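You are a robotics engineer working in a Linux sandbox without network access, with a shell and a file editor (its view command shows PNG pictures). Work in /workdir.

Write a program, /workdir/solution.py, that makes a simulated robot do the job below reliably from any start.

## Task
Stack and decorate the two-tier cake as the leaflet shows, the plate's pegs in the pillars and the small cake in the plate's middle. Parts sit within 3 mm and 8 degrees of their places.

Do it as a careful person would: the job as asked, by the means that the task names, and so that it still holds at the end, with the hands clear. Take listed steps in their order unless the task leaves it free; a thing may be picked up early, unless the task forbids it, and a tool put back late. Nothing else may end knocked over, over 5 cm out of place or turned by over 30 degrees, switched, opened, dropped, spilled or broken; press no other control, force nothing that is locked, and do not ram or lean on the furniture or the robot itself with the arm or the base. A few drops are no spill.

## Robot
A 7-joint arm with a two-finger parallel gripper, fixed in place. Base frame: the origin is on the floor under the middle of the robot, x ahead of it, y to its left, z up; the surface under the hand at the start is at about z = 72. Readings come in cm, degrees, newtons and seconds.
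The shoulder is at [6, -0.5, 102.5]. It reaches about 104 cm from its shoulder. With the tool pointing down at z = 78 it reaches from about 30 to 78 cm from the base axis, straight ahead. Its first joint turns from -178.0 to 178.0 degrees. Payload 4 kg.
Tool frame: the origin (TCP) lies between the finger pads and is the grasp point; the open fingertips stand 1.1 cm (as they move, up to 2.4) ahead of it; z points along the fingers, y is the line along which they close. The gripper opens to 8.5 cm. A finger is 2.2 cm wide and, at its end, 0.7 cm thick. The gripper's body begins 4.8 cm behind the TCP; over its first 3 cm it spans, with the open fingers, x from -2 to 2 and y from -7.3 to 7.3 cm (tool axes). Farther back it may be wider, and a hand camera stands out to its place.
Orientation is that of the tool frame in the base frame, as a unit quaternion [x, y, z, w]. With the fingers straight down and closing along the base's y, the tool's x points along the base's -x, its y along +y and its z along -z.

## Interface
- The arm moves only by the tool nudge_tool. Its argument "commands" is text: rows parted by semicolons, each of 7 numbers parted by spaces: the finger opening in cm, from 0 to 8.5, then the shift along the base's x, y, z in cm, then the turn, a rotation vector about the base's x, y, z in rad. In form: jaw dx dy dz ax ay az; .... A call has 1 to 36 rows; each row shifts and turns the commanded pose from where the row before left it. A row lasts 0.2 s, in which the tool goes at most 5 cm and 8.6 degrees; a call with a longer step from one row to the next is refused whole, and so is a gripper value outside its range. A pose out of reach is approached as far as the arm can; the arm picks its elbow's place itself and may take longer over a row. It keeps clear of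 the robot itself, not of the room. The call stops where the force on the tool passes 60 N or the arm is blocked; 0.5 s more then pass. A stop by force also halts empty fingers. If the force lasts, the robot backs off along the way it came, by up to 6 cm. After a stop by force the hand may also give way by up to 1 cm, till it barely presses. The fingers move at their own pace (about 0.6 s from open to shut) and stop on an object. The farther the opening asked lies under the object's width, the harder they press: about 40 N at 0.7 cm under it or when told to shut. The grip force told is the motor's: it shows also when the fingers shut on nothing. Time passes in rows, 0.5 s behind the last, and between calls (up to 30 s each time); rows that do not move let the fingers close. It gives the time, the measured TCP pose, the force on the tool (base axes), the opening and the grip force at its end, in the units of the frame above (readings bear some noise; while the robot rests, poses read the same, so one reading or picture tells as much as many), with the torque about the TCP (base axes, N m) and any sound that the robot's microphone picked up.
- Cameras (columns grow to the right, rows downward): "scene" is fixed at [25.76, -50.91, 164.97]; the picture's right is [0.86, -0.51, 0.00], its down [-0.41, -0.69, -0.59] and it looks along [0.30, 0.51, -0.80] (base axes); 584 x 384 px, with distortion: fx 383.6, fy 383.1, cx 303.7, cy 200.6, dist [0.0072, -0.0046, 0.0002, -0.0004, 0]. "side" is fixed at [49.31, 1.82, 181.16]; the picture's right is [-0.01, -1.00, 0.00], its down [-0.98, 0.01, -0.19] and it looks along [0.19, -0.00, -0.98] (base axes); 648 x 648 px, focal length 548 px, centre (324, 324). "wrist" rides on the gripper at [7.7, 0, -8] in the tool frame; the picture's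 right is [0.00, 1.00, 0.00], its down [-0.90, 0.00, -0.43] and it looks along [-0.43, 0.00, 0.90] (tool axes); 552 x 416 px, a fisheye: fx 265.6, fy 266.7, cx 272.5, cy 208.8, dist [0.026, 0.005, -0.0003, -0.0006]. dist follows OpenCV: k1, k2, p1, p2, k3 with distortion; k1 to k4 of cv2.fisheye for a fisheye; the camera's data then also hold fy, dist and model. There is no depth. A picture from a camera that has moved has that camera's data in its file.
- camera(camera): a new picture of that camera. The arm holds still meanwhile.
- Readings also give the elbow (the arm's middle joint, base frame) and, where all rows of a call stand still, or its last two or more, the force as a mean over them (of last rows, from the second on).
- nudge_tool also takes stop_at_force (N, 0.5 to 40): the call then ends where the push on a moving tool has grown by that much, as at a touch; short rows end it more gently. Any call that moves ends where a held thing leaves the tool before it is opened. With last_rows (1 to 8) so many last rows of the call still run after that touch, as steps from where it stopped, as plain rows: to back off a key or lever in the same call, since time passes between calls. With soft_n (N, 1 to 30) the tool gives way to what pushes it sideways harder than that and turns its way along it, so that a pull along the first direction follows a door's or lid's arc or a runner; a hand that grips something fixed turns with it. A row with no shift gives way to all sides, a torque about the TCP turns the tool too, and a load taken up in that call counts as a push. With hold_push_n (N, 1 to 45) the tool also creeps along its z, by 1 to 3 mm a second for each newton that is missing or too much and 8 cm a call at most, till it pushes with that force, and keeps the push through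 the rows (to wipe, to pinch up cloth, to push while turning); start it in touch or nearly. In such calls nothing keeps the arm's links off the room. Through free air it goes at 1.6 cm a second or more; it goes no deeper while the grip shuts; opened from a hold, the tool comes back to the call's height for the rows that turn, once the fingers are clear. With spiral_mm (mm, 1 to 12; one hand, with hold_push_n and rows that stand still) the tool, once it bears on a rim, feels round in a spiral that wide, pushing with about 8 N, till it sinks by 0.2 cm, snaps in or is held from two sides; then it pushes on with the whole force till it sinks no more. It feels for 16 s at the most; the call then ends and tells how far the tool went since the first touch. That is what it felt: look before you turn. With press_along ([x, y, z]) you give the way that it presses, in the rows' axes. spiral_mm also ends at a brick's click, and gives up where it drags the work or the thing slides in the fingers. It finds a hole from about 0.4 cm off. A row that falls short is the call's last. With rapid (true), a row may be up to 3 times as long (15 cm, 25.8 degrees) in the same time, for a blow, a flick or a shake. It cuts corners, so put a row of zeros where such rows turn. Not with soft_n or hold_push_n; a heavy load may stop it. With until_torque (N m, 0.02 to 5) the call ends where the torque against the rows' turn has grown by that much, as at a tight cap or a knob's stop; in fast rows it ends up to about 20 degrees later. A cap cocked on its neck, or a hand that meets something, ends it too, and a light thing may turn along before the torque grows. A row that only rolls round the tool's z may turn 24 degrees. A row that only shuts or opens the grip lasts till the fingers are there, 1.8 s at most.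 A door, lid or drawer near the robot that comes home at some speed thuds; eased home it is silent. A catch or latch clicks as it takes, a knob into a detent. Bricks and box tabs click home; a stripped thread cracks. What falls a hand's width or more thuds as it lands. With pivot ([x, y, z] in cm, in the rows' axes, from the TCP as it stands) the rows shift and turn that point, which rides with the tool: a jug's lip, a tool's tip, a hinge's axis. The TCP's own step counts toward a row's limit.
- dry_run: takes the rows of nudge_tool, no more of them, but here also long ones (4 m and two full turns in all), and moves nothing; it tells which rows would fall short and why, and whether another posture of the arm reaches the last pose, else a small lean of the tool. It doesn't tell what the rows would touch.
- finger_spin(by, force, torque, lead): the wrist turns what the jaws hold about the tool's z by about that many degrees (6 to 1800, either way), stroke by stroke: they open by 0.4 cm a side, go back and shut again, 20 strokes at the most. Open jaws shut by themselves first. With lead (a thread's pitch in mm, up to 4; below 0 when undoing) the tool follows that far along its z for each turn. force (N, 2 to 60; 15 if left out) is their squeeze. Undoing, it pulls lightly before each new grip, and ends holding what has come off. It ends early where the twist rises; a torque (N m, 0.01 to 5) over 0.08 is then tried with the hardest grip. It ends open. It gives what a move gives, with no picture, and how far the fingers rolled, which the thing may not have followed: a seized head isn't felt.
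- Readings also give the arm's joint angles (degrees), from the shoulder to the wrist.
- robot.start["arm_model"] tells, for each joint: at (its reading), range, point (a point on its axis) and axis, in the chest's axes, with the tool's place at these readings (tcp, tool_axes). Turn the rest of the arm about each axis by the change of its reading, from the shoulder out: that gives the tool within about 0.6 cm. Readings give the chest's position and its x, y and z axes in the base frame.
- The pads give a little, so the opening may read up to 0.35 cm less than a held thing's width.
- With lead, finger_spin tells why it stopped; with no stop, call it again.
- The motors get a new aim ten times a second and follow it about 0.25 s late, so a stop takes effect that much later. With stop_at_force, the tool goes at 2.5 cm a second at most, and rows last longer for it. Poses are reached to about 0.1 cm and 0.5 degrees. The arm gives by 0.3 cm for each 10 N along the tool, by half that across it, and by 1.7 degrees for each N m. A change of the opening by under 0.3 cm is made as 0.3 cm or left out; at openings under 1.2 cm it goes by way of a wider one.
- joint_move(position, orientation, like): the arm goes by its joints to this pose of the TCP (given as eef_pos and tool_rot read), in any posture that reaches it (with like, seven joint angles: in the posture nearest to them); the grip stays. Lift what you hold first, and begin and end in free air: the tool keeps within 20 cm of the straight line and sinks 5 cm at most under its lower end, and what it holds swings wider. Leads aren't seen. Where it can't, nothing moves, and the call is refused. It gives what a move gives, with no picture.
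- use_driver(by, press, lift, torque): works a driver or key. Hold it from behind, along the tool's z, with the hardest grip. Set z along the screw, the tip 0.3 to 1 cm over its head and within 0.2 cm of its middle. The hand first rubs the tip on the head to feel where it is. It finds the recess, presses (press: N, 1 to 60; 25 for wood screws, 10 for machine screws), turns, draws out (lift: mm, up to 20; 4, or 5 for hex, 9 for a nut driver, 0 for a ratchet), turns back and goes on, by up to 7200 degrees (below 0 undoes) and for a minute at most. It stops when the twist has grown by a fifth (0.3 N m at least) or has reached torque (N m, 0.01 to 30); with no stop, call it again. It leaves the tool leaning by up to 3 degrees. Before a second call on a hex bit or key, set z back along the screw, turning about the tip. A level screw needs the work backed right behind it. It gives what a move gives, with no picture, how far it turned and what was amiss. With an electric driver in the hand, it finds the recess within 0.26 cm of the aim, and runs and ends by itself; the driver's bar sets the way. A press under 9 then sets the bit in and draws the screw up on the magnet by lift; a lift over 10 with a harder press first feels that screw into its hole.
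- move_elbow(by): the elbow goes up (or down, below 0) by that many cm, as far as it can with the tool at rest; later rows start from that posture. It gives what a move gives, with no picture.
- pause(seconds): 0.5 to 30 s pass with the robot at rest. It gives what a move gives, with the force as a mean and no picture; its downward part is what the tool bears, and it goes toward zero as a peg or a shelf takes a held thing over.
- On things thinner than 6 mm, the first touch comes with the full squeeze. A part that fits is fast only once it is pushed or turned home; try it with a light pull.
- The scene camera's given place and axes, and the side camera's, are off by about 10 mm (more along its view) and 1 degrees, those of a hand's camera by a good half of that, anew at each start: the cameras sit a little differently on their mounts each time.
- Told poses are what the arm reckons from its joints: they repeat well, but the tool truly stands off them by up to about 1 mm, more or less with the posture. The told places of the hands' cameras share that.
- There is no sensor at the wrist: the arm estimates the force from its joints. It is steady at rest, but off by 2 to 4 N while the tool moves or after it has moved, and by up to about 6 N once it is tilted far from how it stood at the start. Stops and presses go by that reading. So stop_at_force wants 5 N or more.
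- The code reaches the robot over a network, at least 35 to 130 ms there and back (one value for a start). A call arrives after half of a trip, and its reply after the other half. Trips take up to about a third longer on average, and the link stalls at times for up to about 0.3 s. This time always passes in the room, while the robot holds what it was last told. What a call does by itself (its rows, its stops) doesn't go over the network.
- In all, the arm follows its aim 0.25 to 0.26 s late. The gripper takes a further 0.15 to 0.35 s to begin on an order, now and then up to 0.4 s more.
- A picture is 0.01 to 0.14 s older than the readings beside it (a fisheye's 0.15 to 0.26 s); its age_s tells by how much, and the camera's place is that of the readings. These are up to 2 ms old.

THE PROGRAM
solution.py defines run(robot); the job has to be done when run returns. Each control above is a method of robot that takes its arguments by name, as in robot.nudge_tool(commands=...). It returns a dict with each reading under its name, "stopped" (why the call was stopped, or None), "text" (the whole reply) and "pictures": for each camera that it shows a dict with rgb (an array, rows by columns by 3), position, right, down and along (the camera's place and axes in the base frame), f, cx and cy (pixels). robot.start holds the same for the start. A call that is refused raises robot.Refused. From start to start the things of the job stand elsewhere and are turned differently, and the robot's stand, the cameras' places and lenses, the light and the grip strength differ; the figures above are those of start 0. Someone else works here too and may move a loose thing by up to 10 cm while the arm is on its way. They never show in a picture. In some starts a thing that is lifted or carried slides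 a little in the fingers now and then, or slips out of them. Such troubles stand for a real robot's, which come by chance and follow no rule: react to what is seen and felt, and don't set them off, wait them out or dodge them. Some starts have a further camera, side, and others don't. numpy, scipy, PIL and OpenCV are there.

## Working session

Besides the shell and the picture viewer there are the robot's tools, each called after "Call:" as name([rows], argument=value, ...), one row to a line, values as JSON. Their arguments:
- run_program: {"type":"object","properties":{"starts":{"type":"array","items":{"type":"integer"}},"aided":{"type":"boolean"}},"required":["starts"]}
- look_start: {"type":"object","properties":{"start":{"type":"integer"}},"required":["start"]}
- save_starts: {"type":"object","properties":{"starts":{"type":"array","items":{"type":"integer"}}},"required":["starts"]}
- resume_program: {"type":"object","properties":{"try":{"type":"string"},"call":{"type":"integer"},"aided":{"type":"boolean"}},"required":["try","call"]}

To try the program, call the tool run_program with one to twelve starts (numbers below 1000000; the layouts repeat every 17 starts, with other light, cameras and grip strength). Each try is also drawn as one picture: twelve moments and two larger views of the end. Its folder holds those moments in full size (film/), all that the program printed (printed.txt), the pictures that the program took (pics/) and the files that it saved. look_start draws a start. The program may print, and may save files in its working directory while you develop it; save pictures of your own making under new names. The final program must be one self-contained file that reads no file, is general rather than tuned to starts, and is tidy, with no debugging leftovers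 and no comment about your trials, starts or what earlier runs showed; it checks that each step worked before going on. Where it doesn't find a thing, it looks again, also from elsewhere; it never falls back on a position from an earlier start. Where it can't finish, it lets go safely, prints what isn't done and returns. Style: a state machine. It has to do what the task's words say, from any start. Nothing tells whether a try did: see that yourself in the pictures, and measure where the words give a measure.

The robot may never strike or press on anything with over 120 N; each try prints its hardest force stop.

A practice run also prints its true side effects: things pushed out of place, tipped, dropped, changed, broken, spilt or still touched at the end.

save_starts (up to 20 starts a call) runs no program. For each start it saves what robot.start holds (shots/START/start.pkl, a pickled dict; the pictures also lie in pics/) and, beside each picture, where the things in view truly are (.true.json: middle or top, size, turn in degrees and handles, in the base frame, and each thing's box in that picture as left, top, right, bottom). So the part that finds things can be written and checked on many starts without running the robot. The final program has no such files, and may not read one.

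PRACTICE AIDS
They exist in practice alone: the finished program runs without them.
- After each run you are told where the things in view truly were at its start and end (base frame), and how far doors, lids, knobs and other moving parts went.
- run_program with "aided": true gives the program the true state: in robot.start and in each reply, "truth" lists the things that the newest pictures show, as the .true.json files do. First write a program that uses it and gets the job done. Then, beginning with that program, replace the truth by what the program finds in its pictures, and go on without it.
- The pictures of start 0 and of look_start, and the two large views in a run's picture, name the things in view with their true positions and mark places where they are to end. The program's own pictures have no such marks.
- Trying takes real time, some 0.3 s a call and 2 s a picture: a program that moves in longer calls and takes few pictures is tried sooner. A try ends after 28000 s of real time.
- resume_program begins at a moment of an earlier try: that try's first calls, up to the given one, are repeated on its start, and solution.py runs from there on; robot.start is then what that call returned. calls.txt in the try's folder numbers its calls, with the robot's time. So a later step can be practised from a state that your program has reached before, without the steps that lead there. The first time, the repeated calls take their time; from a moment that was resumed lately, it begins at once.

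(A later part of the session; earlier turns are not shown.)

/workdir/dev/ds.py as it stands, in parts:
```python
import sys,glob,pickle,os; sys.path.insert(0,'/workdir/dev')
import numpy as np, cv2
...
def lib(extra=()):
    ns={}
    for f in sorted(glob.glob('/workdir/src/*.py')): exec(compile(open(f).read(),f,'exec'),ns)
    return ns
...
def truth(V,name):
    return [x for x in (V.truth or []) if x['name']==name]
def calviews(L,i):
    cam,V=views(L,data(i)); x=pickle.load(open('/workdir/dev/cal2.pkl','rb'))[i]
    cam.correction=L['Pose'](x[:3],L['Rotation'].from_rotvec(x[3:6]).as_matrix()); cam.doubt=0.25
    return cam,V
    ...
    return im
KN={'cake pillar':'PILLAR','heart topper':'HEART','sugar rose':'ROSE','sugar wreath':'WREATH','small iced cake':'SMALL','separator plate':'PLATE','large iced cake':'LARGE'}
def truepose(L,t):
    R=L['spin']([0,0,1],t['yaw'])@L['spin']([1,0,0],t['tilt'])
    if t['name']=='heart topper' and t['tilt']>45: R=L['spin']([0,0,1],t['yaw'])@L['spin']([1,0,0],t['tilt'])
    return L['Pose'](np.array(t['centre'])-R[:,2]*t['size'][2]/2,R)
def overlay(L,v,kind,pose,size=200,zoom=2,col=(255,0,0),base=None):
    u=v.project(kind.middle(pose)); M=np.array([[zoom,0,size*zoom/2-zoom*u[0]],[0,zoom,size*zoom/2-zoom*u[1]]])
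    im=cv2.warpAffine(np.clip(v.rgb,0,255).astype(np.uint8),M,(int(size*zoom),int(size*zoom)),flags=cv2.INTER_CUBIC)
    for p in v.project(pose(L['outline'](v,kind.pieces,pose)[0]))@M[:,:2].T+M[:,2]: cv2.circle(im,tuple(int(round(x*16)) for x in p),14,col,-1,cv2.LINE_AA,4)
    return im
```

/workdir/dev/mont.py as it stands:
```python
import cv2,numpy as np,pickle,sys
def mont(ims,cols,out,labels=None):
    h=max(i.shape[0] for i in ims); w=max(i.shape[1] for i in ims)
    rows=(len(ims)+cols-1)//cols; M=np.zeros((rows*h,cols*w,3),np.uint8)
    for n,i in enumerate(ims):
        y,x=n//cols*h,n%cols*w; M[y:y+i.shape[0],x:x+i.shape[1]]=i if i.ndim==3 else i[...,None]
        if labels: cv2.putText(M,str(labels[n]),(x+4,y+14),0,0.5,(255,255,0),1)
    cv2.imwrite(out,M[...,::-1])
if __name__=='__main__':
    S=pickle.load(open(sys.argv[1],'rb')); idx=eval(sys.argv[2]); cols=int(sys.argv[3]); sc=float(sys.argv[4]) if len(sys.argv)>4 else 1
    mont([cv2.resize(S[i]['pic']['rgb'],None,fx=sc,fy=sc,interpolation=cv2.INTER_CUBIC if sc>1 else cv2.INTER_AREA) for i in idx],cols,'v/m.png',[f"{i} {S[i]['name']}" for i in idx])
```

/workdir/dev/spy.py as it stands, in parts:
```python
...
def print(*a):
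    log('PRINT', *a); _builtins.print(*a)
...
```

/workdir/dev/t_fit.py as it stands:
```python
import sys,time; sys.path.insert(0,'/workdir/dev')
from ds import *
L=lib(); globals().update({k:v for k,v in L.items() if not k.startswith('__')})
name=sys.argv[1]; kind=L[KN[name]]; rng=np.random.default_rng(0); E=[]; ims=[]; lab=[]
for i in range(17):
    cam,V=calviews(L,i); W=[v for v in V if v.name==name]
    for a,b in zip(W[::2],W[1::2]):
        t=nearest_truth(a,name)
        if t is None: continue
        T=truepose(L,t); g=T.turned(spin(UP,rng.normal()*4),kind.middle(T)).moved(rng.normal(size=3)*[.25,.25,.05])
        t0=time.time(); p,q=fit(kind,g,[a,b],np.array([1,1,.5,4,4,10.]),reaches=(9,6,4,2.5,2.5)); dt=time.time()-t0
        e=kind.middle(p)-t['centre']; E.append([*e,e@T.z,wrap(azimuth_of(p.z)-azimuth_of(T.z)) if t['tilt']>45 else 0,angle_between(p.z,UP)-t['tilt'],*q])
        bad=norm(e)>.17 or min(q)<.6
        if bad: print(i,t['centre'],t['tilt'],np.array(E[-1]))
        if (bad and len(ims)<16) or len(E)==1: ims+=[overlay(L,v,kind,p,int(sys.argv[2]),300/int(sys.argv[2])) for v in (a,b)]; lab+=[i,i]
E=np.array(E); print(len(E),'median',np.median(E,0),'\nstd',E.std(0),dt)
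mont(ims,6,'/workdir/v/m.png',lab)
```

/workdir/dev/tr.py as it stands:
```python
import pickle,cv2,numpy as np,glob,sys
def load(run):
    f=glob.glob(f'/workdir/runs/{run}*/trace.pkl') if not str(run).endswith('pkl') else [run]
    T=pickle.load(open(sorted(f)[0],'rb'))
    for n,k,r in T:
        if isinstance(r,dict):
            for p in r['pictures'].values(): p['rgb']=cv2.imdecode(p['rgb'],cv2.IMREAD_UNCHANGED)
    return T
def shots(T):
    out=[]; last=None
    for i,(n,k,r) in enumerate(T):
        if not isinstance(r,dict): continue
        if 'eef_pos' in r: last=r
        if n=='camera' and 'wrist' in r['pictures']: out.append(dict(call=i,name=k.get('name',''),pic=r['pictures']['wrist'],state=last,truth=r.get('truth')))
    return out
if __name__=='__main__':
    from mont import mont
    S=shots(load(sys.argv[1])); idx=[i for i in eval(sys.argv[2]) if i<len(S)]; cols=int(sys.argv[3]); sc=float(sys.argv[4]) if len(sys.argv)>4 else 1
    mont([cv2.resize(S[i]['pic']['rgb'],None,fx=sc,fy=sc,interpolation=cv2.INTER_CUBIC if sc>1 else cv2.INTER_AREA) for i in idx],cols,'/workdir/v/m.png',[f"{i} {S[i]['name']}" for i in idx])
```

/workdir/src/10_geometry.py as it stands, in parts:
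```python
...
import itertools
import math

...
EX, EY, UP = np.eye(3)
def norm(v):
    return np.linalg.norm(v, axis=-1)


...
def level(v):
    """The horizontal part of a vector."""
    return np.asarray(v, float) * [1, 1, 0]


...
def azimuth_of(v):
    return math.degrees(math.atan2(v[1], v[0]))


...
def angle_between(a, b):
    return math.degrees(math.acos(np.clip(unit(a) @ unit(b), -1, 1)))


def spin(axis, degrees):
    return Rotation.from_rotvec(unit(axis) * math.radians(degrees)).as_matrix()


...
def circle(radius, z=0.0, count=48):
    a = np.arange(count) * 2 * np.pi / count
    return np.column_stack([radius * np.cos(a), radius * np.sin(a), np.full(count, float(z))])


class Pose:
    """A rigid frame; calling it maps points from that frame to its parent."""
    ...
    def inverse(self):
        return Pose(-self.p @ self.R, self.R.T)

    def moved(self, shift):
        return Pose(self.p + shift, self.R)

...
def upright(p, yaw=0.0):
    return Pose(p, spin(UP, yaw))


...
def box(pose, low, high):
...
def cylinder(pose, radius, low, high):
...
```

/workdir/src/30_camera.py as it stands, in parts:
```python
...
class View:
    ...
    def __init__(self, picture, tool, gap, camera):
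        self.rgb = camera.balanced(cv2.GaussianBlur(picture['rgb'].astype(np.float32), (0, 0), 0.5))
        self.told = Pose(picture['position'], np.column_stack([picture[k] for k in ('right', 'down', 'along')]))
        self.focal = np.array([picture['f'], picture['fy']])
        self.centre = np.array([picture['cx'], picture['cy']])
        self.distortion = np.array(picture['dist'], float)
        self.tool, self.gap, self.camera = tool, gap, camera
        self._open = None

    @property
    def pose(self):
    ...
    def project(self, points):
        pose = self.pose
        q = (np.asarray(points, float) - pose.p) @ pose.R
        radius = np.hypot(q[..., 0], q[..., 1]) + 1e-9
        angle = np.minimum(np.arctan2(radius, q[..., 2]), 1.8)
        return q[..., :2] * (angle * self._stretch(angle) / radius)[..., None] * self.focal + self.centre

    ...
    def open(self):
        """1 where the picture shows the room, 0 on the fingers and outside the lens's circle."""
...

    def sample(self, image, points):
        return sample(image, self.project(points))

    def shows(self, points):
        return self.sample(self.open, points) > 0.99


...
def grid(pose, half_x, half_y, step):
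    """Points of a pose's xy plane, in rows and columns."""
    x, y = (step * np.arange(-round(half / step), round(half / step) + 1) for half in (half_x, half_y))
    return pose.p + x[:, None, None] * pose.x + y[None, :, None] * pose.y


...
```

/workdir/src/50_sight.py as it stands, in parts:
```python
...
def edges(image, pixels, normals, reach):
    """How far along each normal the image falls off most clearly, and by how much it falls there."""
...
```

View /workdir/v/m.png

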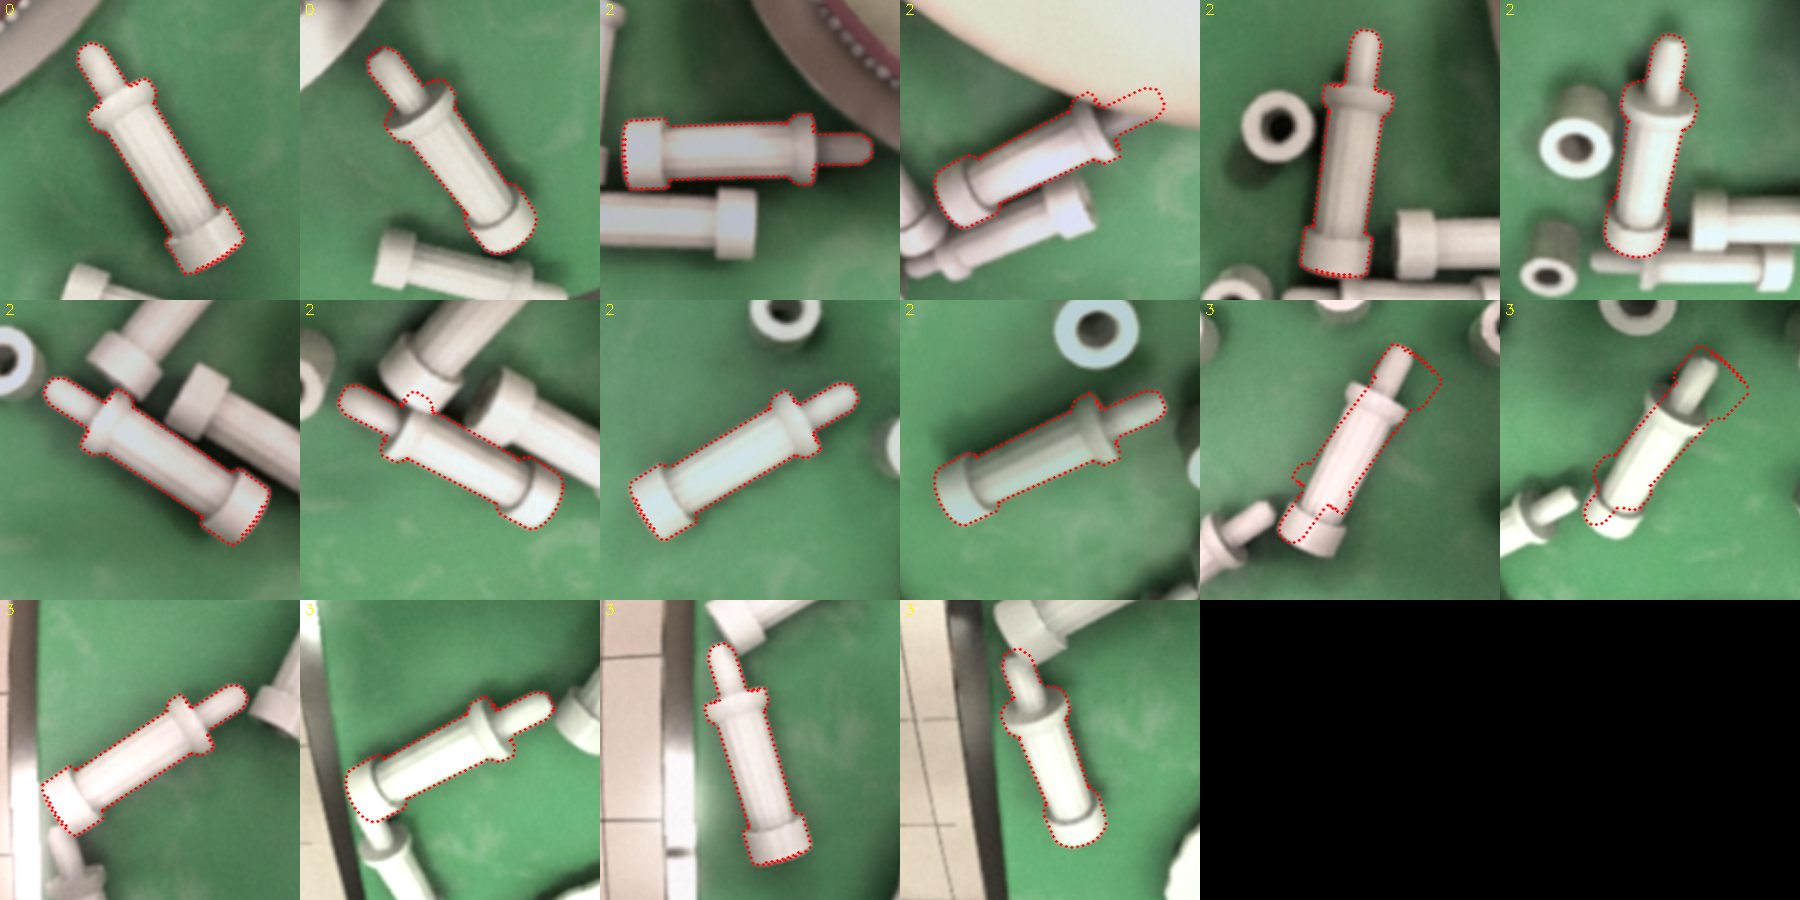

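```bash
cd /workdir && for n in 'heart topper:160' 'sugar rose:110' 'sugar wreath:130' 'separator plate:240' 'small iced cake:200'; do echo $n; python3 dev/t_fit.py "${n%:*}" ${n#*:} | tail -7; python3 -c "
import cv2; im=cv2.imread('v/m.png')[:300]; cv2.imwrite('v/k_${n%% *}_${n#*:}.png',im)"; done; python3 - <<'E'
import cv2,glob,numpy as np,os
F=sorted(glob.glob('/workdir/v/k_*.png')); cv2.imwrite('/workdir/v/m.png',np.vstack([cv2.imread(f) for f in F]))
for f in F: os.remove(f)
E
```

```text
heart topper:160
2 [51.4, -12.9, 73.7] 96 [-0.03  0.08  0.16 -0.08  0.37 -0.45  0.95  0.77]
8 [41.7, -38.9, 73.3] 90 [ 0.01 -0.01  0.19 -0.01  0.06 -1.64  0.93  0.82]
17 median [-0.01 -0.01  0.07  0.01 -0.16 -0.81  0.97  0.84] 
std [0.05 0.07 0.05 0.06 0.36 0.62 0.08 0.09] 0.03241848945617676
sugar rose:110
12 [49.1, -28.6, 75.3] 0 [-0.    0.05  0.1   0.1   0.    2.3   0.39  0.52]
13 [43.4, -29.2, 75.3] 0 [ 0.03 -0.06  0.02  0.02  0.    2.95  0.42  0.5 ]
14 [52.0, -33.4, 75.3] 0 [-0.13 -0.    0.02  0.02  0.    4.25  0.4   0.61]
15 [56.5, -34.2, 74.3] 0 [-0.06 -0.06  0.15  0.15  0.    3.84  0.4   0.57]
16 [58.3, -25.3, 75.3] 0 [-0.03  0.13  0.06  0.06  0.    3.5   0.43  0.62]
17 median [ 0.03 -0.01  0.08  0.08  0.    3.43  0.42  0.61] 
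std [0.06 0.07 0.07 0.07 0.   1.06 0.03 0.06] 0.021421432495117188
sugar wreath:130
12 [70.5, -31.9, 73.6] 0 [ 0.04 -0.01 -0.01 -0.01  0.    4.72  0.49  0.48]
13 [59.8, -34.3, 73.6] 0 [ 0.   -0.01 -0.06 -0.06  0.    4.38  0.54  0.49]
14 [59.2, -31.4, 73.6] 0 [-0.13 -0.02 -0.05 -0.05  0.    5.04  0.47  0.52]
15 [63.8, -22.4, 73.6] 0 [-0.05 -0.01  0.02  0.02  0.    5.21  0.49  0.49]
16 [62.6, -43.8, 73.6] 0 [-0.07 -0.01 -0.01 -0.01  0.    4.57  0.53  0.51]
17 median [-0.01 -0.01  0.02  0.02  0.    4.82  0.49  0.52] 
std [0.07 0.06 0.05 0.05 0.   0.53 0.03 0.03] 0.023103713989257812
separator plate:240
11 [54.0, 16.0, 73.7] 0 [0.05 0.04 0.19 0.19 0.   0.31 0.89 0.98]
13 [39.0, 19.9, 73.7] 0 [-0.03  0.03  0.2   0.2   0.    0.15  0.89  0.95]
14 [42.9, 18.3, 73.7] 0 [-0.02 -0.09  0.15  0.15  0.    0.06  0.95  0.95]
15 [44.4, 29.5, 73.7] 0 [0.05 0.   0.2  0.2  0.   0.29 0.84 0.82]
16 [39.8, 9.4, 73.7] 0 [-0.06  0.06  0.23  0.23  0.    0.39  0.89  0.98]
17 median [0.03 0.01 0.19 0.19 0.   0.31 0.89 0.95] 
std [0.06 0.05 0.06 0.06 0.   0.19 0.07 0.07] 0.02909564971923828
small iced cake:200
0 [58.4, -39.6, 75.6] 11 [ 0.2  -0.18  0.02 -0.03  0.   -0.93  0.9   0.22]
2 [45.7, -26.5, 75.6] 0 [-0.08  0.07  0.16  0.16  0.    0.73  1.    0.96]
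17 median [ 0.   -0.01  0.02 -0.01  0.    1.83  1.    0.87] 
std [0.07 0.08 0.05 0.05 0.   0.91 0.03 0.18] 0.03330254554748535
```

View /workdir/v/m.png

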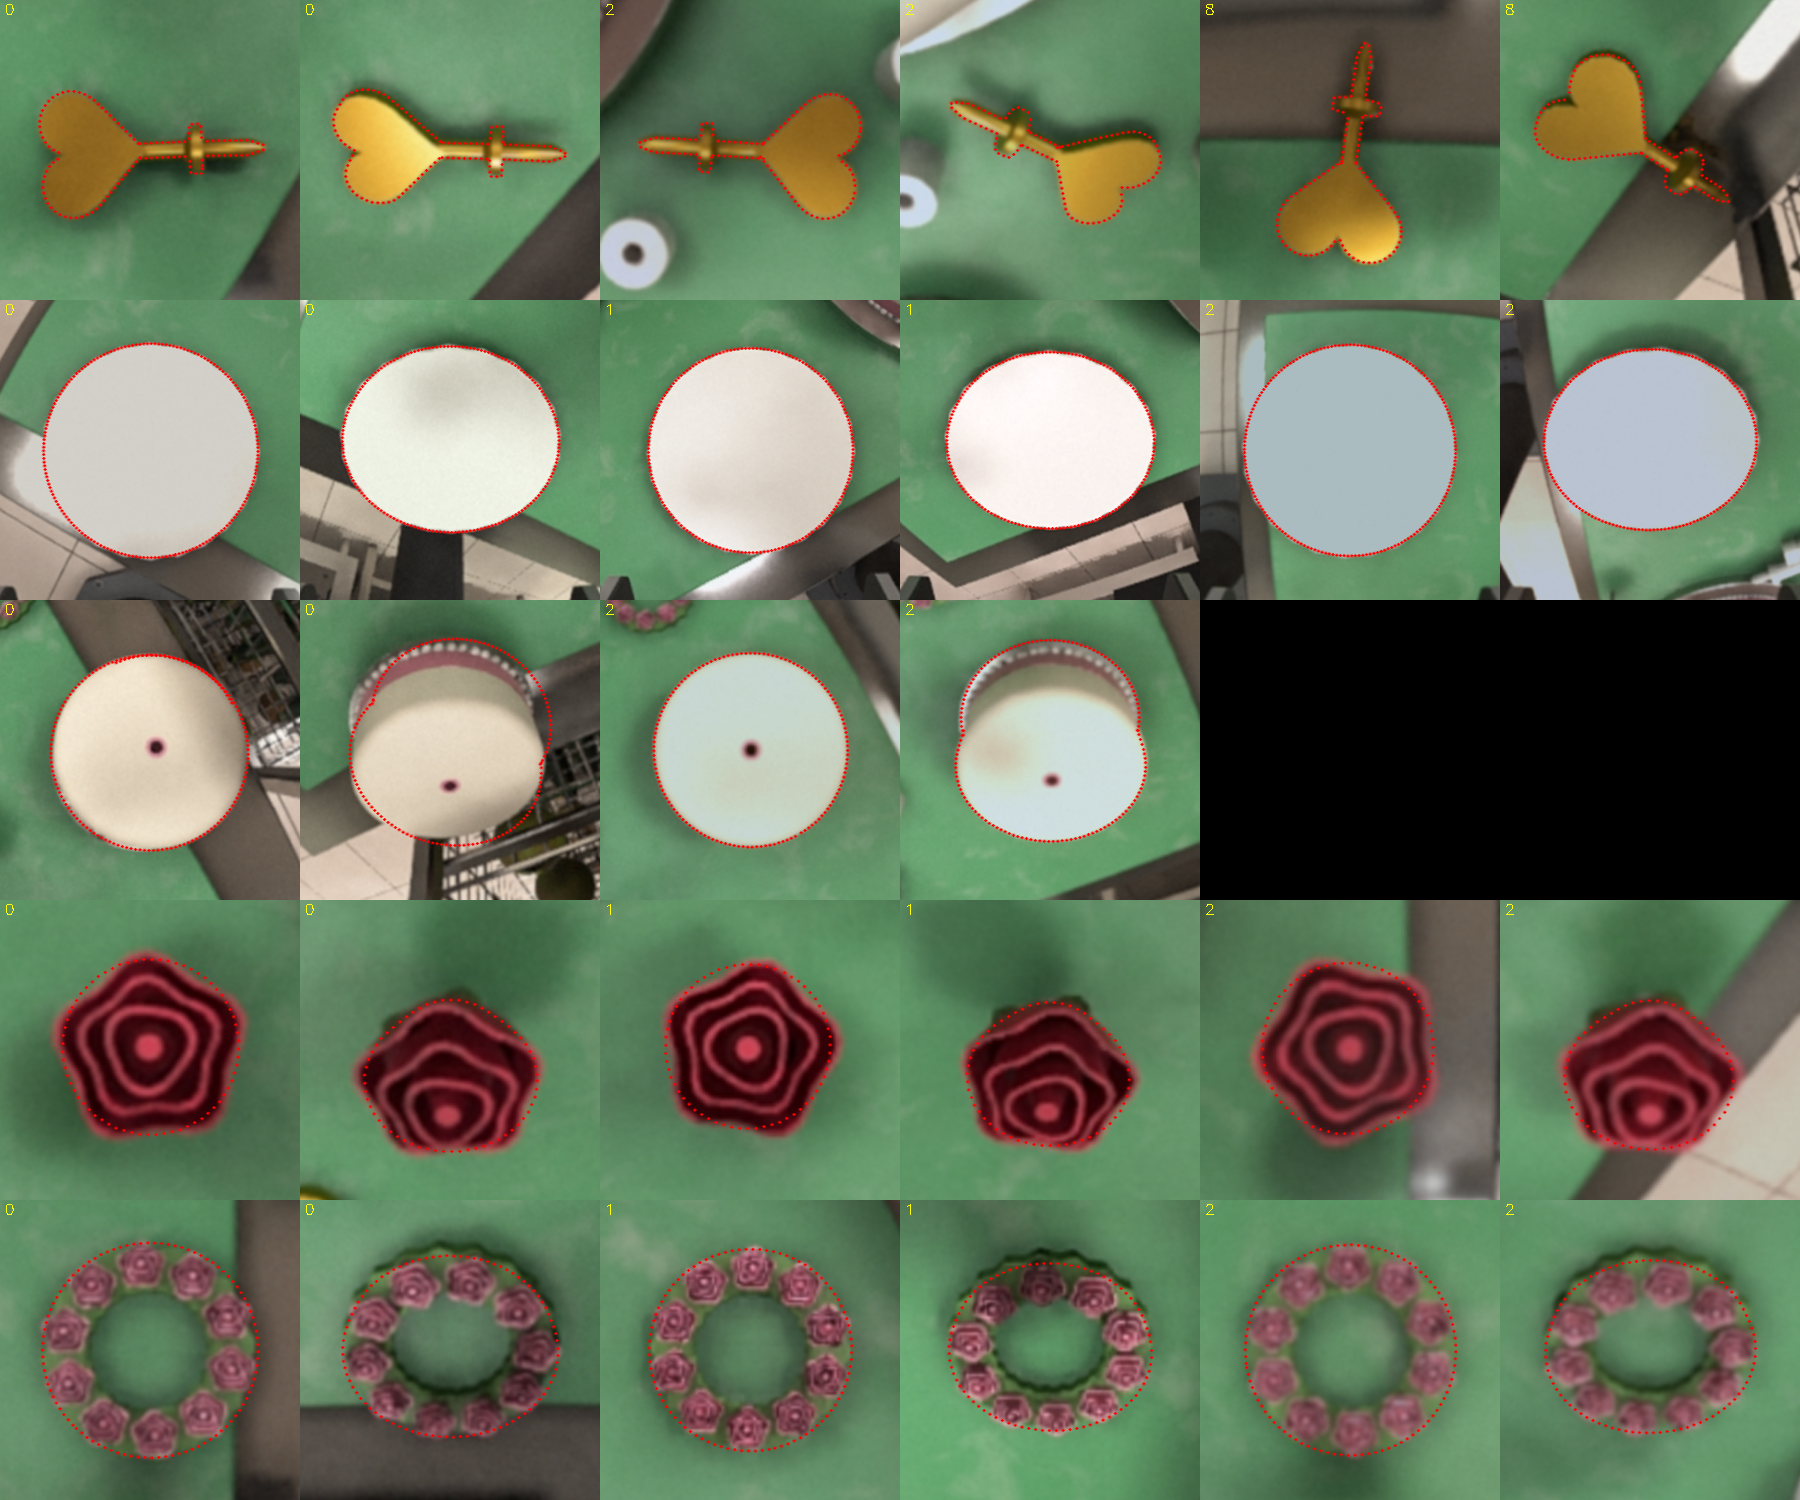

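```bash
cd /workdir && cat > src/40_parts.py <<'E'

# ---------------------------------------------------------------------- the parts

TABLE_TOP = 72.0
BOARD_TOP = 73.0
BOARD_HALF = np.array([17.0, 36.0])
HOLDER_PLACES = np.array([(-0.6, -14.5, 0), (10.6, -14.4, 0), (10.8, 13.7, 0),
                          (9.15, 19.85, 0), (10.9, 25.6, 0), (9.1, 31.9, 0)])
LARGE_HEIGHT = 7.72
HOLES = np.array([(0, 0, 0), (1, 1, 0), (-1, 1, 0), (-1, -1, 0), (1, -1, 0)]) * 3.4
SPIGOT = 2.0

# Weights of red, green and blue that make a colour's edges stand out against the board.
WHITE = np.array([0.5, -0.68, 0.5], np.float32)
RED = np.array([1, -1, 0], np.float32)
GOLD = np.array([0.6, 0, -0.6], np.float32)


def ramp(value, low, high):
    return np.clip((value - low) / (high - low), 0, 1)


def is_green(r, g, b):
    return ramp((g - np.maximum(r, b)) / (g + 20), 0.06, 0.16)


def is_pale(r, g, b):
    return (1 - is_green(r, g, b)) * ramp(np.minimum(np.minimum(r, g), b), 90, 130)


def is_red(r, g, b):
    return ramp((r - g) / (r + g + 30), 0.22, 0.34) * ramp(b - g, -25, -10)


def is_pink(r, g, b):
    return ramp((r - g) / (r + g + 30), 0.02, 0.12) * ramp(b - g, -15, 0)


def is_gold(r, g, b):
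    return ramp((np.minimum(r, g) - b) / (r + 30), 0.1, 0.25)


def lathe(*profile, count=24):
    """The corners of a round convex piece with these (radius, z) steps."""
    return np.vstack([circle(radius, z, count) for radius, z in profile])


def petals(*profile):
    """Like lathe, with five bulges."""
    corners = lathe(*profile, count=30)
    bulge = 0.07 * np.cos(5 * np.arctan2(corners[:, 1], corners[:, 0]))
    return corners + level(corners) * bulge[:, None]


def heart_half(side):
    rim = np.vstack([circle(1.05, count=24)[:, :2] + (1.05, 6.25), [(0, 3.85)]])
    return np.array([(side * x, y, z) for x, z in rim for y in (-0.25, 0.25)])


@dataclass(eq=False)
class Kind:
    """What is known beforehand about a sort of part."""
    name: str
    pieces: list                 # convex pieces that make its silhouette
    drums: list                  # (radius, low, high) of the cylinders that bound it
    rests: tuple = ()            # (tilt, height of its middle, height of its widest level) on a flat top
    period: float = 0.0          # degrees after which its upright look repeats; 0 if it is round
    holders: tuple = ()          # the holders that it may stand in
    colour: object = is_pale
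    tint: np.ndarray = field(default_factory=WHITE.copy)

    @property
    def height(self):
        return max(high for _, _, high in self.drums)

    def middle(self, pose):
        return pose([0, 0, self.height / 2])

    def resting(self, middle, yaw, tilt):
        R = spin(UP, yaw) @ spin(EX, tilt)
        return Pose(middle - R[:, 2] * self.height / 2, R)

    def solids(self, pose):
        if self is HEART:
            return [cylinder(pose, *drum) for drum in self.drums[:2]] + [box(pose, (-2.1, -0.3, 4.6), (2.1, 0.3, 7.3))]
        return [cylinder(pose, *drum) for drum in self.drums]

    def balls(self, pose):
        """Balls that roughly fill the part."""
        balls = []
        for radius, low, high in self.drums:
            size = min(radius, (high - low) / 2)
            for z in np.linspace(low + size, high - size, math.ceil((high - low) / size / 2 + 0.2)):
                balls += [(*point, size) for point in pose(circle(radius - size, z, 1 if radius - size < 0.2 else 16))]
        return np.array(balls)


HOLDER = Kind('holder', [lathe((1.2, 0), (1.2, 2.2))], [(1.2, 0, 2.2)])
LARGE = Kind('large cake',
             [lathe((10.5, 0), (10.5, 0.6), count=72), lathe((8.5, 0.6), (8.5, 7.2), (8.0, 7.72), count=72)],
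             [(10.5, 0, 0.7), (9.0, 0, 2.2), (8.55, 0, LARGE_HEIGHT)], [(0, LARGE_HEIGHT / 2, 7.4)])
SMALL = Kind('small cake',
             [lathe((5.25, 0), (5.25, 0.3), count=48), lathe((4.78, 0), (4.78, 4.9), (4.4, 5.3), count=48)],
             [(5.3, 0, 0.9), (4.8, 0, 5.3)], [(0, 2.65, 5.0)])
PLATE = Kind('separator plate', [lathe((6.76, 1.2), (6.76, 1.5), count=72)], [(6.8, 1.0, 1.5)], [(0, 0.75, 1.5)])
PILLAR = Kind('pillar',
              [lathe((0.3, 0), (0.5, 0.35), (0.5, 2)), lathe((1.15, 2), (1.15, 2.5), (0.88, 2.8)),
               lathe((0.88, 2), (0.88, 8)), lathe((1.15, 6.8), (1.15, 8))],
              [(0.5, 0, 2), (1.15, 2, 2.6), (0.9, 2, 8), (1.15, 6.8, 8)], [(90.5, 1.15, 1.15)], holders=(2, 3, 4, 5))
ROSE = Kind('rose', [np.vstack([petals((1.25, 2.3), (1.82, 3.7)), lathe((1.35, 4.2), (0.8, 4.6))])],
            [(0.3, 0, 2), (1.85, 2, 4.1), (1.3, 4, 4.7)], [(0, 2.35, 3.7), (60, 1.3, 1.9)], 72,
            colour=is_red, tint=RED)
WREATH = Kind('wreath', [lathe((0.55, 0.6), (0.58, 1.0), count=12) + place for place in circle(2.24, count=10)],
              [(2.8, 0, 1.2)], [(0, 0.6, 1.0)], 36, colour=is_pink, tint=RED)
HEART = Kind('heart',
             [lathe((0.08, 0), (0.24, 0.5), (0.24, 4.2), count=12), lathe((0.8, 2), (0.8, 2.35)),
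              heart_half(1), heart_half(-1)],
             [(0.25, 0, 4.8), (0.8, 2, 2.35), (2.1, 5.2, 7.3)], [(96, 0.68, 0.65)], 180, holders=(1,),
             colour=is_gold, tint=GOLD)
E
sed -i 's/^import math$/import math\nfrom dataclasses import dataclass, field/' src/10_geometry.py
cat > src/55_search.py <<'E'

class Search:
    """Finds parts on the table in a few views; what has been found is blanked out of them."""
    STEP = 0.15

    def __init__(self, views, board):
        self.views, self.board = views, board
        self.unexplained = [view.open.copy() for view in views]

    def blank(self, kind, pose):
        for view, mask in zip(self.views, self.unexplained):
            for piece in kind.pieces:
                cv2.fillConvexPoly(mask, cv2.convexHull(view.project(pose(piece)).round().astype(np.int32)), 0)

    def evidence(self, colour, points):
        """From 1 where every view shows the colour at a point to -1 where none does; 0 where none sees it."""
        shown, weights = [], []
        for view, mask in zip(self.views, self.unexplained):
            pixels = view.project(points)
            shown.append(sample(view.shading(colour), pixels))
            weights.append((sample(mask, pixels) > 0.99) * norm(points - view.pose.p) ** -4)
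        shown, weights = np.array(shown), np.array(weights)
        mean = (shown * weights).sum(0) / (weights.sum(0) + 1e-15)
        least = np.where(weights > 0.15 * weights.max(0), shown, 1).min(0)
        return np.where(weights.any(0), mean + least - 1, 0).astype(np.float32)

    def _stencil(self, kind, pose):
        """Weights that favour the part's colour inside its plan and another colour around it."""
        half = int((np.abs(pose(np.vstack(kind.pieces))[:, :2]).max() + 1.2) / self.STEP)
        plan = np.zeros((2 * half + 1,) * 2, np.uint8)
        for piece in kind.pieces:
            corners = 16 * (pose(piece)[:, 1::-1] / self.STEP + half)
            cv2.fillConvexPoly(plan, cv2.convexHull(corners.astype(np.int32)), 1, shift=4)
        away = cv2.distanceTransform(1 - plan, cv2.DIST_L2, 3) * self.STEP
        around = (away > 0.15) & (away < 0.9)
        return (plan / plan.sum() - 0.6 * around / around.sum()).astype(np.float32)

    def guesses(self, kind):
        """For each way of resting and each turn, the best place on the table: (score, pose)."""
        found = []
        for tilt, middle, widest in kind.rests:
            points = grid(self.board.moved(widest * UP), *(BOARD_HALF + 9), self.STEP)
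            evidence = self.evidence(kind.colour, points)
            inner = (np.abs(self.board.inverse()(points)[..., :2]) < BOARD_HALF + 4.5).all(-1)
            for yaw in np.arange(0, 360, 10) if tilt else np.linspace(0, kind.period, 4 if kind.period else 1, False):
                stencil = self._stencil(kind, kind.resting(np.zeros(3), yaw, tilt))
                score = np.where(inner, cv2.filter2D(evidence, -1, stencil, borderType=cv2.BORDER_CONSTANT), -2)
                best = np.unravel_index(score.argmax(), score.shape)
                place = level(points[best]) + (ground(self.board, points[best]) + middle) * UP
                found.append((score[best], kind.resting(place, azimuth_of(self.board.x) + yaw, tilt)))
        return sorted(found, key=lambda guess: -guess[0])

    def held_up(self, kind):
        """The poses of such a part in those holders over which its colour shows."""
        poses = []
        for holder in kind.holders:
            pose = self.board * Pose(HOLDER_PLACES[holder] + 0.2 * UP)
            probes = pose(circle(0.85, 7.9, 12) if kind is PILLAR else circle(0.1, 6.0, 4))
            if self.evidence(kind.colour, probes).mean() > 0:
                poses += [pose * upright((0, 0, 0), yaw) for yaw in range(0, int(kind.period) or 1, 20)]
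        return poses

    def find(self, kind):
        """The pose of the most convincing part of this kind that is left, or None."""
        guesses = self.guesses(kind)
        poses = [pose for score, pose in guesses[:6] if score > max(0.45, guesses[0][0] - 0.25)]
        best, merit = None, 0.45
        for guess in self.held_up(kind) + poses:
            middle = kind.middle(guess)
            views = [view for view in self.views if view.shows(middle) and norm(level(view.pose.p - middle)) < 32]
            if views:
                pose, shares = fit(kind, guess, views, np.array([0.6, 0.6, 0.5, 3, 3, 10]), reaches=(5, 3, 2.5))
                if (shares.max() + shares.mean()) / 2 > merit:
                    best, merit = pose, (shares.max() + shares.mean()) / 2
        if best:
            self.blank(kind, best)
            best.merit = merit
        return best


def ground(board, point):
    """The height of the board or the table under a point."""
    return BOARD_TOP if (np.abs(board.inverse()(point)[:2]) < BOARD_HALF + 0.1).all() else TABLE_TOP


def find_board(view):
    """The board's rough pose in an overview, or None."""
    best, merit = None, 0.15
    for yaw in range(-12, 13, 2):
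        points = grid(upright((57, -5, BOARD_TOP), yaw), 40, 60, 0.5)
        evidence = (view.shows(points) * (view.sample(view.shading(is_green), points) - 0.3)).astype(np.float32)
        score = cv2.blur(evidence, tuple(int(4 * half + 1) for half in BOARD_HALF[::-1]), borderType=cv2.BORDER_CONSTANT)
        if score.max() > merit:
            best, merit = upright(points[np.unravel_index(score.argmax(), score.shape)], yaw), score.max()
    return best


def fit_board(board, views):
    """Refine the board's pose on its edges."""
    points, outward = [], []
    for axis, sign in itertools.product((0, 1), (-1, 1)):
        for along in np.arange(2 - BOARD_HALF[1 - axis], BOARD_HALF[1 - axis] - 1, 1.0):
            outward.append(sign * np.eye(3)[axis])
            points.append(outward[-1] * BOARD_HALF[axis] + along * np.eye(3)[1 - axis])
    points, outward = np.array(points), np.array(outward)
    slopes = np.column_stack([outward[:, :2], np.cross(points, outward)[:, 2]])
    for reach in (2.5, 1.0, 0.5):
        offsets = np.arange(-reach, reach + 0.01, 0.05)
        rows, misses = [], []
        for view in views:
            lines = board(points[:, None] + offsets[:, None] * outward[:, None])
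            green = view.sample(view.shading(is_green), lines)
            inside = ((board(points) - view.pose.p) * (outward @ board.R.T)).sum(1) > 0
            good = inside & view.shows(lines).all(1) & (green[:, :3].min(1) > 0.8) & (green[:, -3:].max(1) < 0.2)
            rows.append(slopes[good])
            misses.append(green[good].sum(1) * 0.05 - reach)
        rows, misses = np.vstack(rows), np.concatenate(misses)
        if len(rows) > 20:
            x, y, turn = least_squares(lambda c: np.append(rows @ c - misses, 0.1 * c), np.zeros(3),
                                       loss='cauchy', f_scale=0.15 * reach).x
            board = board * upright((x, y, 0), math.degrees(turn))
    return board
E
python3 - <<'E'
s=open('/workdir/src/30_camera.py').read()
s=s.replace('''        self._open = None

''','''        self._open, self._shadings = None, {}

''',1).replace('''    def sample(self, image, points):''','''    def shading(self, colour):
        """How well each pixel matches a colour, from 0 to 1."""
        if colour not in self._shadings:
            self._shadings[colour] = colour(*cv2.split(self.rgb)).astype(np.float32)
        return self._shadings[colour]

    def sample(self, image, points):''')
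open('/workdir/src/30_camera.py','w').write(s)
s=open('/workdir/dev/ds.py').read()
s=s.replace("    ns={}\n","    import types; m=types.ModuleType('sol'); sys.modules['sol']=m; ns=m.__dict__\n")
open('/workdir/dev/ds.py','w').write(s)
E
cat > dev/t_search.py <<'E'
import sys,time; sys.path.insert(0,'/workdir/dev')
from ds import *
L=lib(); globals().update({k:v for k,v in L.items() if not k.startswith('__')})
HO=[]
for i in eval(sys.argv[1]):
    cam,V=calviews(L,i); W=[v for v in V if v.name=='survey']; t0=time.time()
    T={(t['name'],tuple(t['centre'])):t for v in W for t in v.truth}.values()
    b=fit_board(find_board(V[0]),W); tb=[t for v in V for t in truth(v,'green prep board')]
    out=f"{i} board {b.p[:2]-tb[0]['centre'][:2] if tb else 0} {azimuth_of(b.x)-90-tb[0]['yaw'] if tb else 0:.1f} "
    S=Search(W,b)
    for name in ['large iced cake','small iced cake','separator plate','sugar rose','sugar wreath','heart topper']+['cake pillar']*5:
        kind=L[KN[name]]; g=S.guesses(kind)[0][0]; p=S.find(kind)
        if name=='heart topper':
            for h in HOLDER_PLACES: S.blank(HOLDER,b*Pose(h))
        if p is None: out+=f'| {kind.name[:4]} none({g:.2f}) '; continue
        t=min((t for t in T if t['name']==name),key=lambda t:norm(t['centre']-kind.middle(p))); e=norm(t['centre']-kind.middle(p))
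        out+=f"| {kind.name[:4]} {g:.1f} {p.merit:.2f} {e:.2f}{' !!' if e>.45 or abs(angle_between(p.z,UP)-t['tilt'])>8 else ''} "
    print(out,'%.1fs'%(time.time()-t0))
E
python3 dev/t_search.py "range(17)"
```

```text
0 board [-0.01  0.12] -0.2 | larg 0.9 0.78 0.37 | smal none(1.02) | sepa 1.4 1.00 0.23 | rose 1.1 1.00 0.24 | wrea 0.7 1.00 0.43 | hear none(0.36) | pill 1.2 0.99 0.19 | pill 1.2 0.97 0.21 | pill 1.2 0.94 0.20 | pill 1.0 0.90 0.20 | pill none(0.81)  8.2s
1 board [0.07 0.09] 0.4 | larg 0.9 0.85 0.20 | smal none(0.99) | sepa 1.5 1.00 0.13 | rose 1.1 1.00 0.17 | wrea 0.8 1.00 0.14 | hear 1.3 0.92 0.11 | pill 1.3 0.98 0.46 !! | pill 1.3 0.98 0.19 | pill 1.2 0.98 0.16 | pill 1.1 0.93 0.11 | pill 1.0 0.48 24.63 !!  8.4s
2 board [0.16 0.07] -0.0 | larg 0.9 0.85 0.42 | smal 1.3 0.95 0.40 | sepa 1.4 0.85 0.27 | rose 1.1 1.00 0.42 | wrea 0.6 1.00 0.27 | hear 1.4 0.98 0.29 | pill 1.2 0.99 0.35 | pill 1.0 0.89 0.26 | pill 1.0 0.51 24.91 !! | pill 1.0 0.95 0.37 | pill 1.0 0.49 30.56 !!  8.5s
3 board [ 0.27 -0.08] 0.1 | larg 0.9 0.87 0.23 | smal 1.3 0.97 0.19 | sepa 1.5 1.00 0.14 | rose 1.3 1.00 0.65 !! | wrea 0.7 1.00 0.19 | hear 1.2 0.95 0.15 | pill 1.3 0.99 0.12 | pill 1.3 0.97 0.17 | pill 1.1 0.93 0.27 | pill 1.1 0.83 0.24 | pill 1.0 0.49 22.26 !!  8.2s
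4 board [0.21 0.01] 0.1 | larg 0.9 0.77 0.34 | smal 1.3 0.98 0.25 | sepa 1.5 1.00 0.24 | rose 1.2 1.00 0.17 | wrea 0.9 1.00 0.36 | hear 1.5 0.95 0.16 | pill 1.3 0.98 0.18 | pill 1.1 0.94 0.14 | pill 1.0 0.98 0.18 | pill 1.0 0.93 0.11 | pill 1.0 0.55 13.75 !!  8.6s
5 board [-0. -0.] 0.3 | larg none(0.86) | smal 1.1 0.92 0.18 | sepa 1.5 1.00 0.12 | rose 1.2 1.00 0.38 | wrea 0.8 1.00 0.20 | hear 0.6 0.80 0.17 | pill 1.3 0.98 0.19 | pill 1.3 0.98 0.16 | pill 1.3 0.98 0.18 | pill 1.3 0.97 0.10 | pill 1.0 0.53 8.46 !!  8.8s
6 board [ 0.01 -0.03] 0.3 | larg 0.9 0.83 0.41 | smal 1.3 0.94 0.32 | sepa 1.6 1.00 0.21 | rose 0.9 1.00 0.26 | wrea 0.8 1.00 0.20 | hear none(0.35) | pill 1.1 0.95 0.33 | pill 1.1 0.89 0.21 | pill 0.9 0.94 0.30 | pill none(0.90) | pill none(0.90)  8.7s
7 board [0.18 0.1 ] 0.3 | larg 0.9 0.86 0.40 | smal 1.2 0.99 0.21 | sepa 1.4 0.97 0.20 | rose 1.0 1.00 0.51 !! | wrea 0.7 1.00 0.18 | hear 1.5 0.92 0.16 | pill 1.3 1.00 0.19 | pill 1.3 1.00 0.19 | pill 1.3 0.98 0.16 | pill 1.2 0.95 0.20 | pill 0.9 0.51 26.02 !!  9.1s
8 board [ 0.19 -0.03] 0.1 | larg 0.9 0.65 0.43 | smal 1.2 0.97 0.20 | sepa 1.6 1.00 0.16 | rose 1.2 1.00 0.37 | wrea 0.7 1.00 0.40 | hear 1.4 0.91 0.34 | pill 1.2 0.98 0.15 | pill 1.1 0.95 0.24 | pill 1.1 0.94 0.20 | pill 1.0 0.48 35.22 !! | pill none(0.96)  8.8s
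9 board [ 0.16 -0.01] 0.0 | larg 0.9 0.84 0.39 | smal none(1.03) | sepa 1.6 1.00 0.15 | rose 1.3 1.00 0.26 | wrea 0.9 1.00 0.33 | hear 1.5 0.96 0.19 | pill 1.2 0.99 0.17 | pill 1.1 0.96 0.12 | pill 1.0 0.95 0.06 | pill 1.0 0.76 0.32 | pill 1.0 0.47 29.61 !!  8.7s
10 board [-0.06  0.05] 0.1 | larg none(0.86) | smal 1.3 0.97 0.19 | sepa 1.6 1.00 0.17 | rose 0.9 1.00 0.14 | wrea 0.6 0.98 0.11 | hear 1.4 0.97 0.09 | pill 1.2 0.99 0.17 | pill 1.2 0.99 0.13 | pill 1.1 0.98 0.19 | pill 1.1 0.95 0.06 | pill 1.1 0.45 16.34 !!  9.2s
11 board [0.14 0.08] 0.5 | larg none(0.75) | smal 1.1 0.95 0.19 | sepa 1.4 1.00 0.18 | rose 1.2 1.00 0.26 | wrea 0.9 1.00 0.26 | hear 1.5 0.92 0.16 | pill 1.2 0.96 0.17 | pill 1.2 0.95 0.15 | pill 1.1 0.94 0.17 | pill 0.9 0.47 4.40 !! | pill none(0.95)  8.5s
12 board [0.12 0.1 ] -0.5 | larg none(0.87) | smal 1.2 0.96 0.12 | sepa 1.6 1.00 0.15 | rose 1.2 1.00 0.19 | wrea 0.8 1.00 0.06 | hear 1.1 0.96 0.12 | pill 1.2 0.97 0.15 | pill 1.2 0.95 0.17 | pill 1.1 0.95 0.11 | pill 1.1 0.93 0.19 | pill 1.0 0.47 25.91 !!  9.0s
13 board [ 0.22 -0.03] -0.3 | larg 0.9 0.49 0.39 | smal none(0.96) | sepa 1.4 0.96 0.32 | rose 1.0 1.00 0.25 | wrea 0.7 1.00 0.14 | hear 1.5 0.94 0.16 | pill 1.3 0.99 0.17 | pill 1.2 0.97 0.14 | pill 1.2 0.92 0.09 | pill 1.2 0.82 0.33 | pill 0.9 0.48 18.32 !!  8.7s
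14 board [ 0.04 -0.02] 0.3 | larg 0.9 0.85 0.18 | smal none(1.02) | sepa 1.6 1.00 0.14 | rose 1.1 1.00 0.26 | wrea 0.8 1.00 0.14 | hear 0.2 0.90 0.04 | pill 1.2 0.98 0.10 | pill 1.0 0.99 0.10 | pill 1.0 0.95 0.07 | pill 1.0 0.49 30.56 !! | pill 0.9 0.48 35.84 !!  8.7s
15 board [0.18 0.  ] -0.0 | larg 0.9 0.85 0.38 | smal 1.2 0.93 0.24 | sepa 1.3 0.90 0.32 | rose 0.9 0.69 1.68 !! | wrea 0.8 1.00 0.14 | hear 1.4 0.97 0.38 | pill 1.2 1.00 0.39 | pill 1.2 1.00 0.11 | pill 1.2 0.98 0.13 | pill 1.2 0.93 0.13 | pill 0.9 0.53 3.76 !!  8.7s
16 board [0.17 0.06] 0.1 | larg 0.9 0.84 0.44 | smal 1.3 0.93 0.34 | sepa 1.5 1.00 0.21 | rose 1.1 1.00 0.27 | wrea 0.9 1.00 0.25 | hear 1.4 0.99 0.21 | pill 1.3 1.00 0.39 | pill 1.3 1.00 0.21 | pill 1.3 0.97 0.23 | pill 1.1 0.87 0.33 | pill 1.0 0.52 24.29 !!  9.1s
```

```bash
cd /workdir && python3 - <<'E'
import sys; sys.path.insert(0,'dev')
from ds import *
L=lib(); globals().update({k:v for k,v in L.items() if not k.startswith('__')})
ims=[]
for i,name in ((0,'heart topper'),(6,'heart topper'),(5,'heart topper'),(15,'sugar rose'),(3,'sugar rose'),(7,'sugar rose')):
    cam,V=calviews(L,i)
    for v in V[2:4]:
        t=truth(v,name)
        if not t: ims.append(np.zeros((300,300,3),np.uint8)); continue
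        p=truepose(L,t[0]); ims.append(overlay(L,v,L[KN[name]],p,100,3)); print(i,v.sample(v.rgb,p([[0,0,5.5],[1,0,6.2],[-1,0,6.2]])).round().tolist())
mont(ims,6,'v/m.png')
E
```

```text
0 [[230.0, 236.0, 141.0], [229.0, 226.0, 113.0], [230.0, 236.0, 162.0]]
0 [[235.0, 234.0, 216.0], [236.0, 234.0, 220.0], [238.0, 235.0, 221.0]]
6 [[228.0, 224.0, 144.0], [228.0, 224.0, 121.0], [226.0, 223.0, 134.0]]
6 [[230.0, 226.0, 225.0], [230.0, 226.0, 225.0], [230.0, 226.0, 225.0]]
5 [[230.0, 235.0, 175.0], [230.0, 236.0, 203.0], [230.0, 234.0, 154.0]]
5 [[237.0, 235.0, 193.0], [238.0, 236.0, 208.0], [237.0, 235.0, 201.0]]
15 [[118.0, 65.0, 67.0], [64.0, 61.0, 31.0], [115.0, 65.0, 66.0]]
15 [[92.0, 39.0, 43.0], [93.0, 73.0, 69.0], [68.0, 16.0, 20.0]]
3 [[97.0, 45.0, 45.0], [94.0, 85.0, 77.0], [52.0, 39.0, 24.0]]
3 [[149.0, 59.0, 70.0], [120.0, 48.0, 55.0], [114.0, 46.0, 53.0]]
7 [[211.0, 194.0, 186.0], [205.0, 183.0, 177.0], [205.0, 193.0, 180.0]]
7 [[89.0, 29.0, 35.0], [73.0, 18.0, 24.0], [229.0, 234.0, 230.0]]
```

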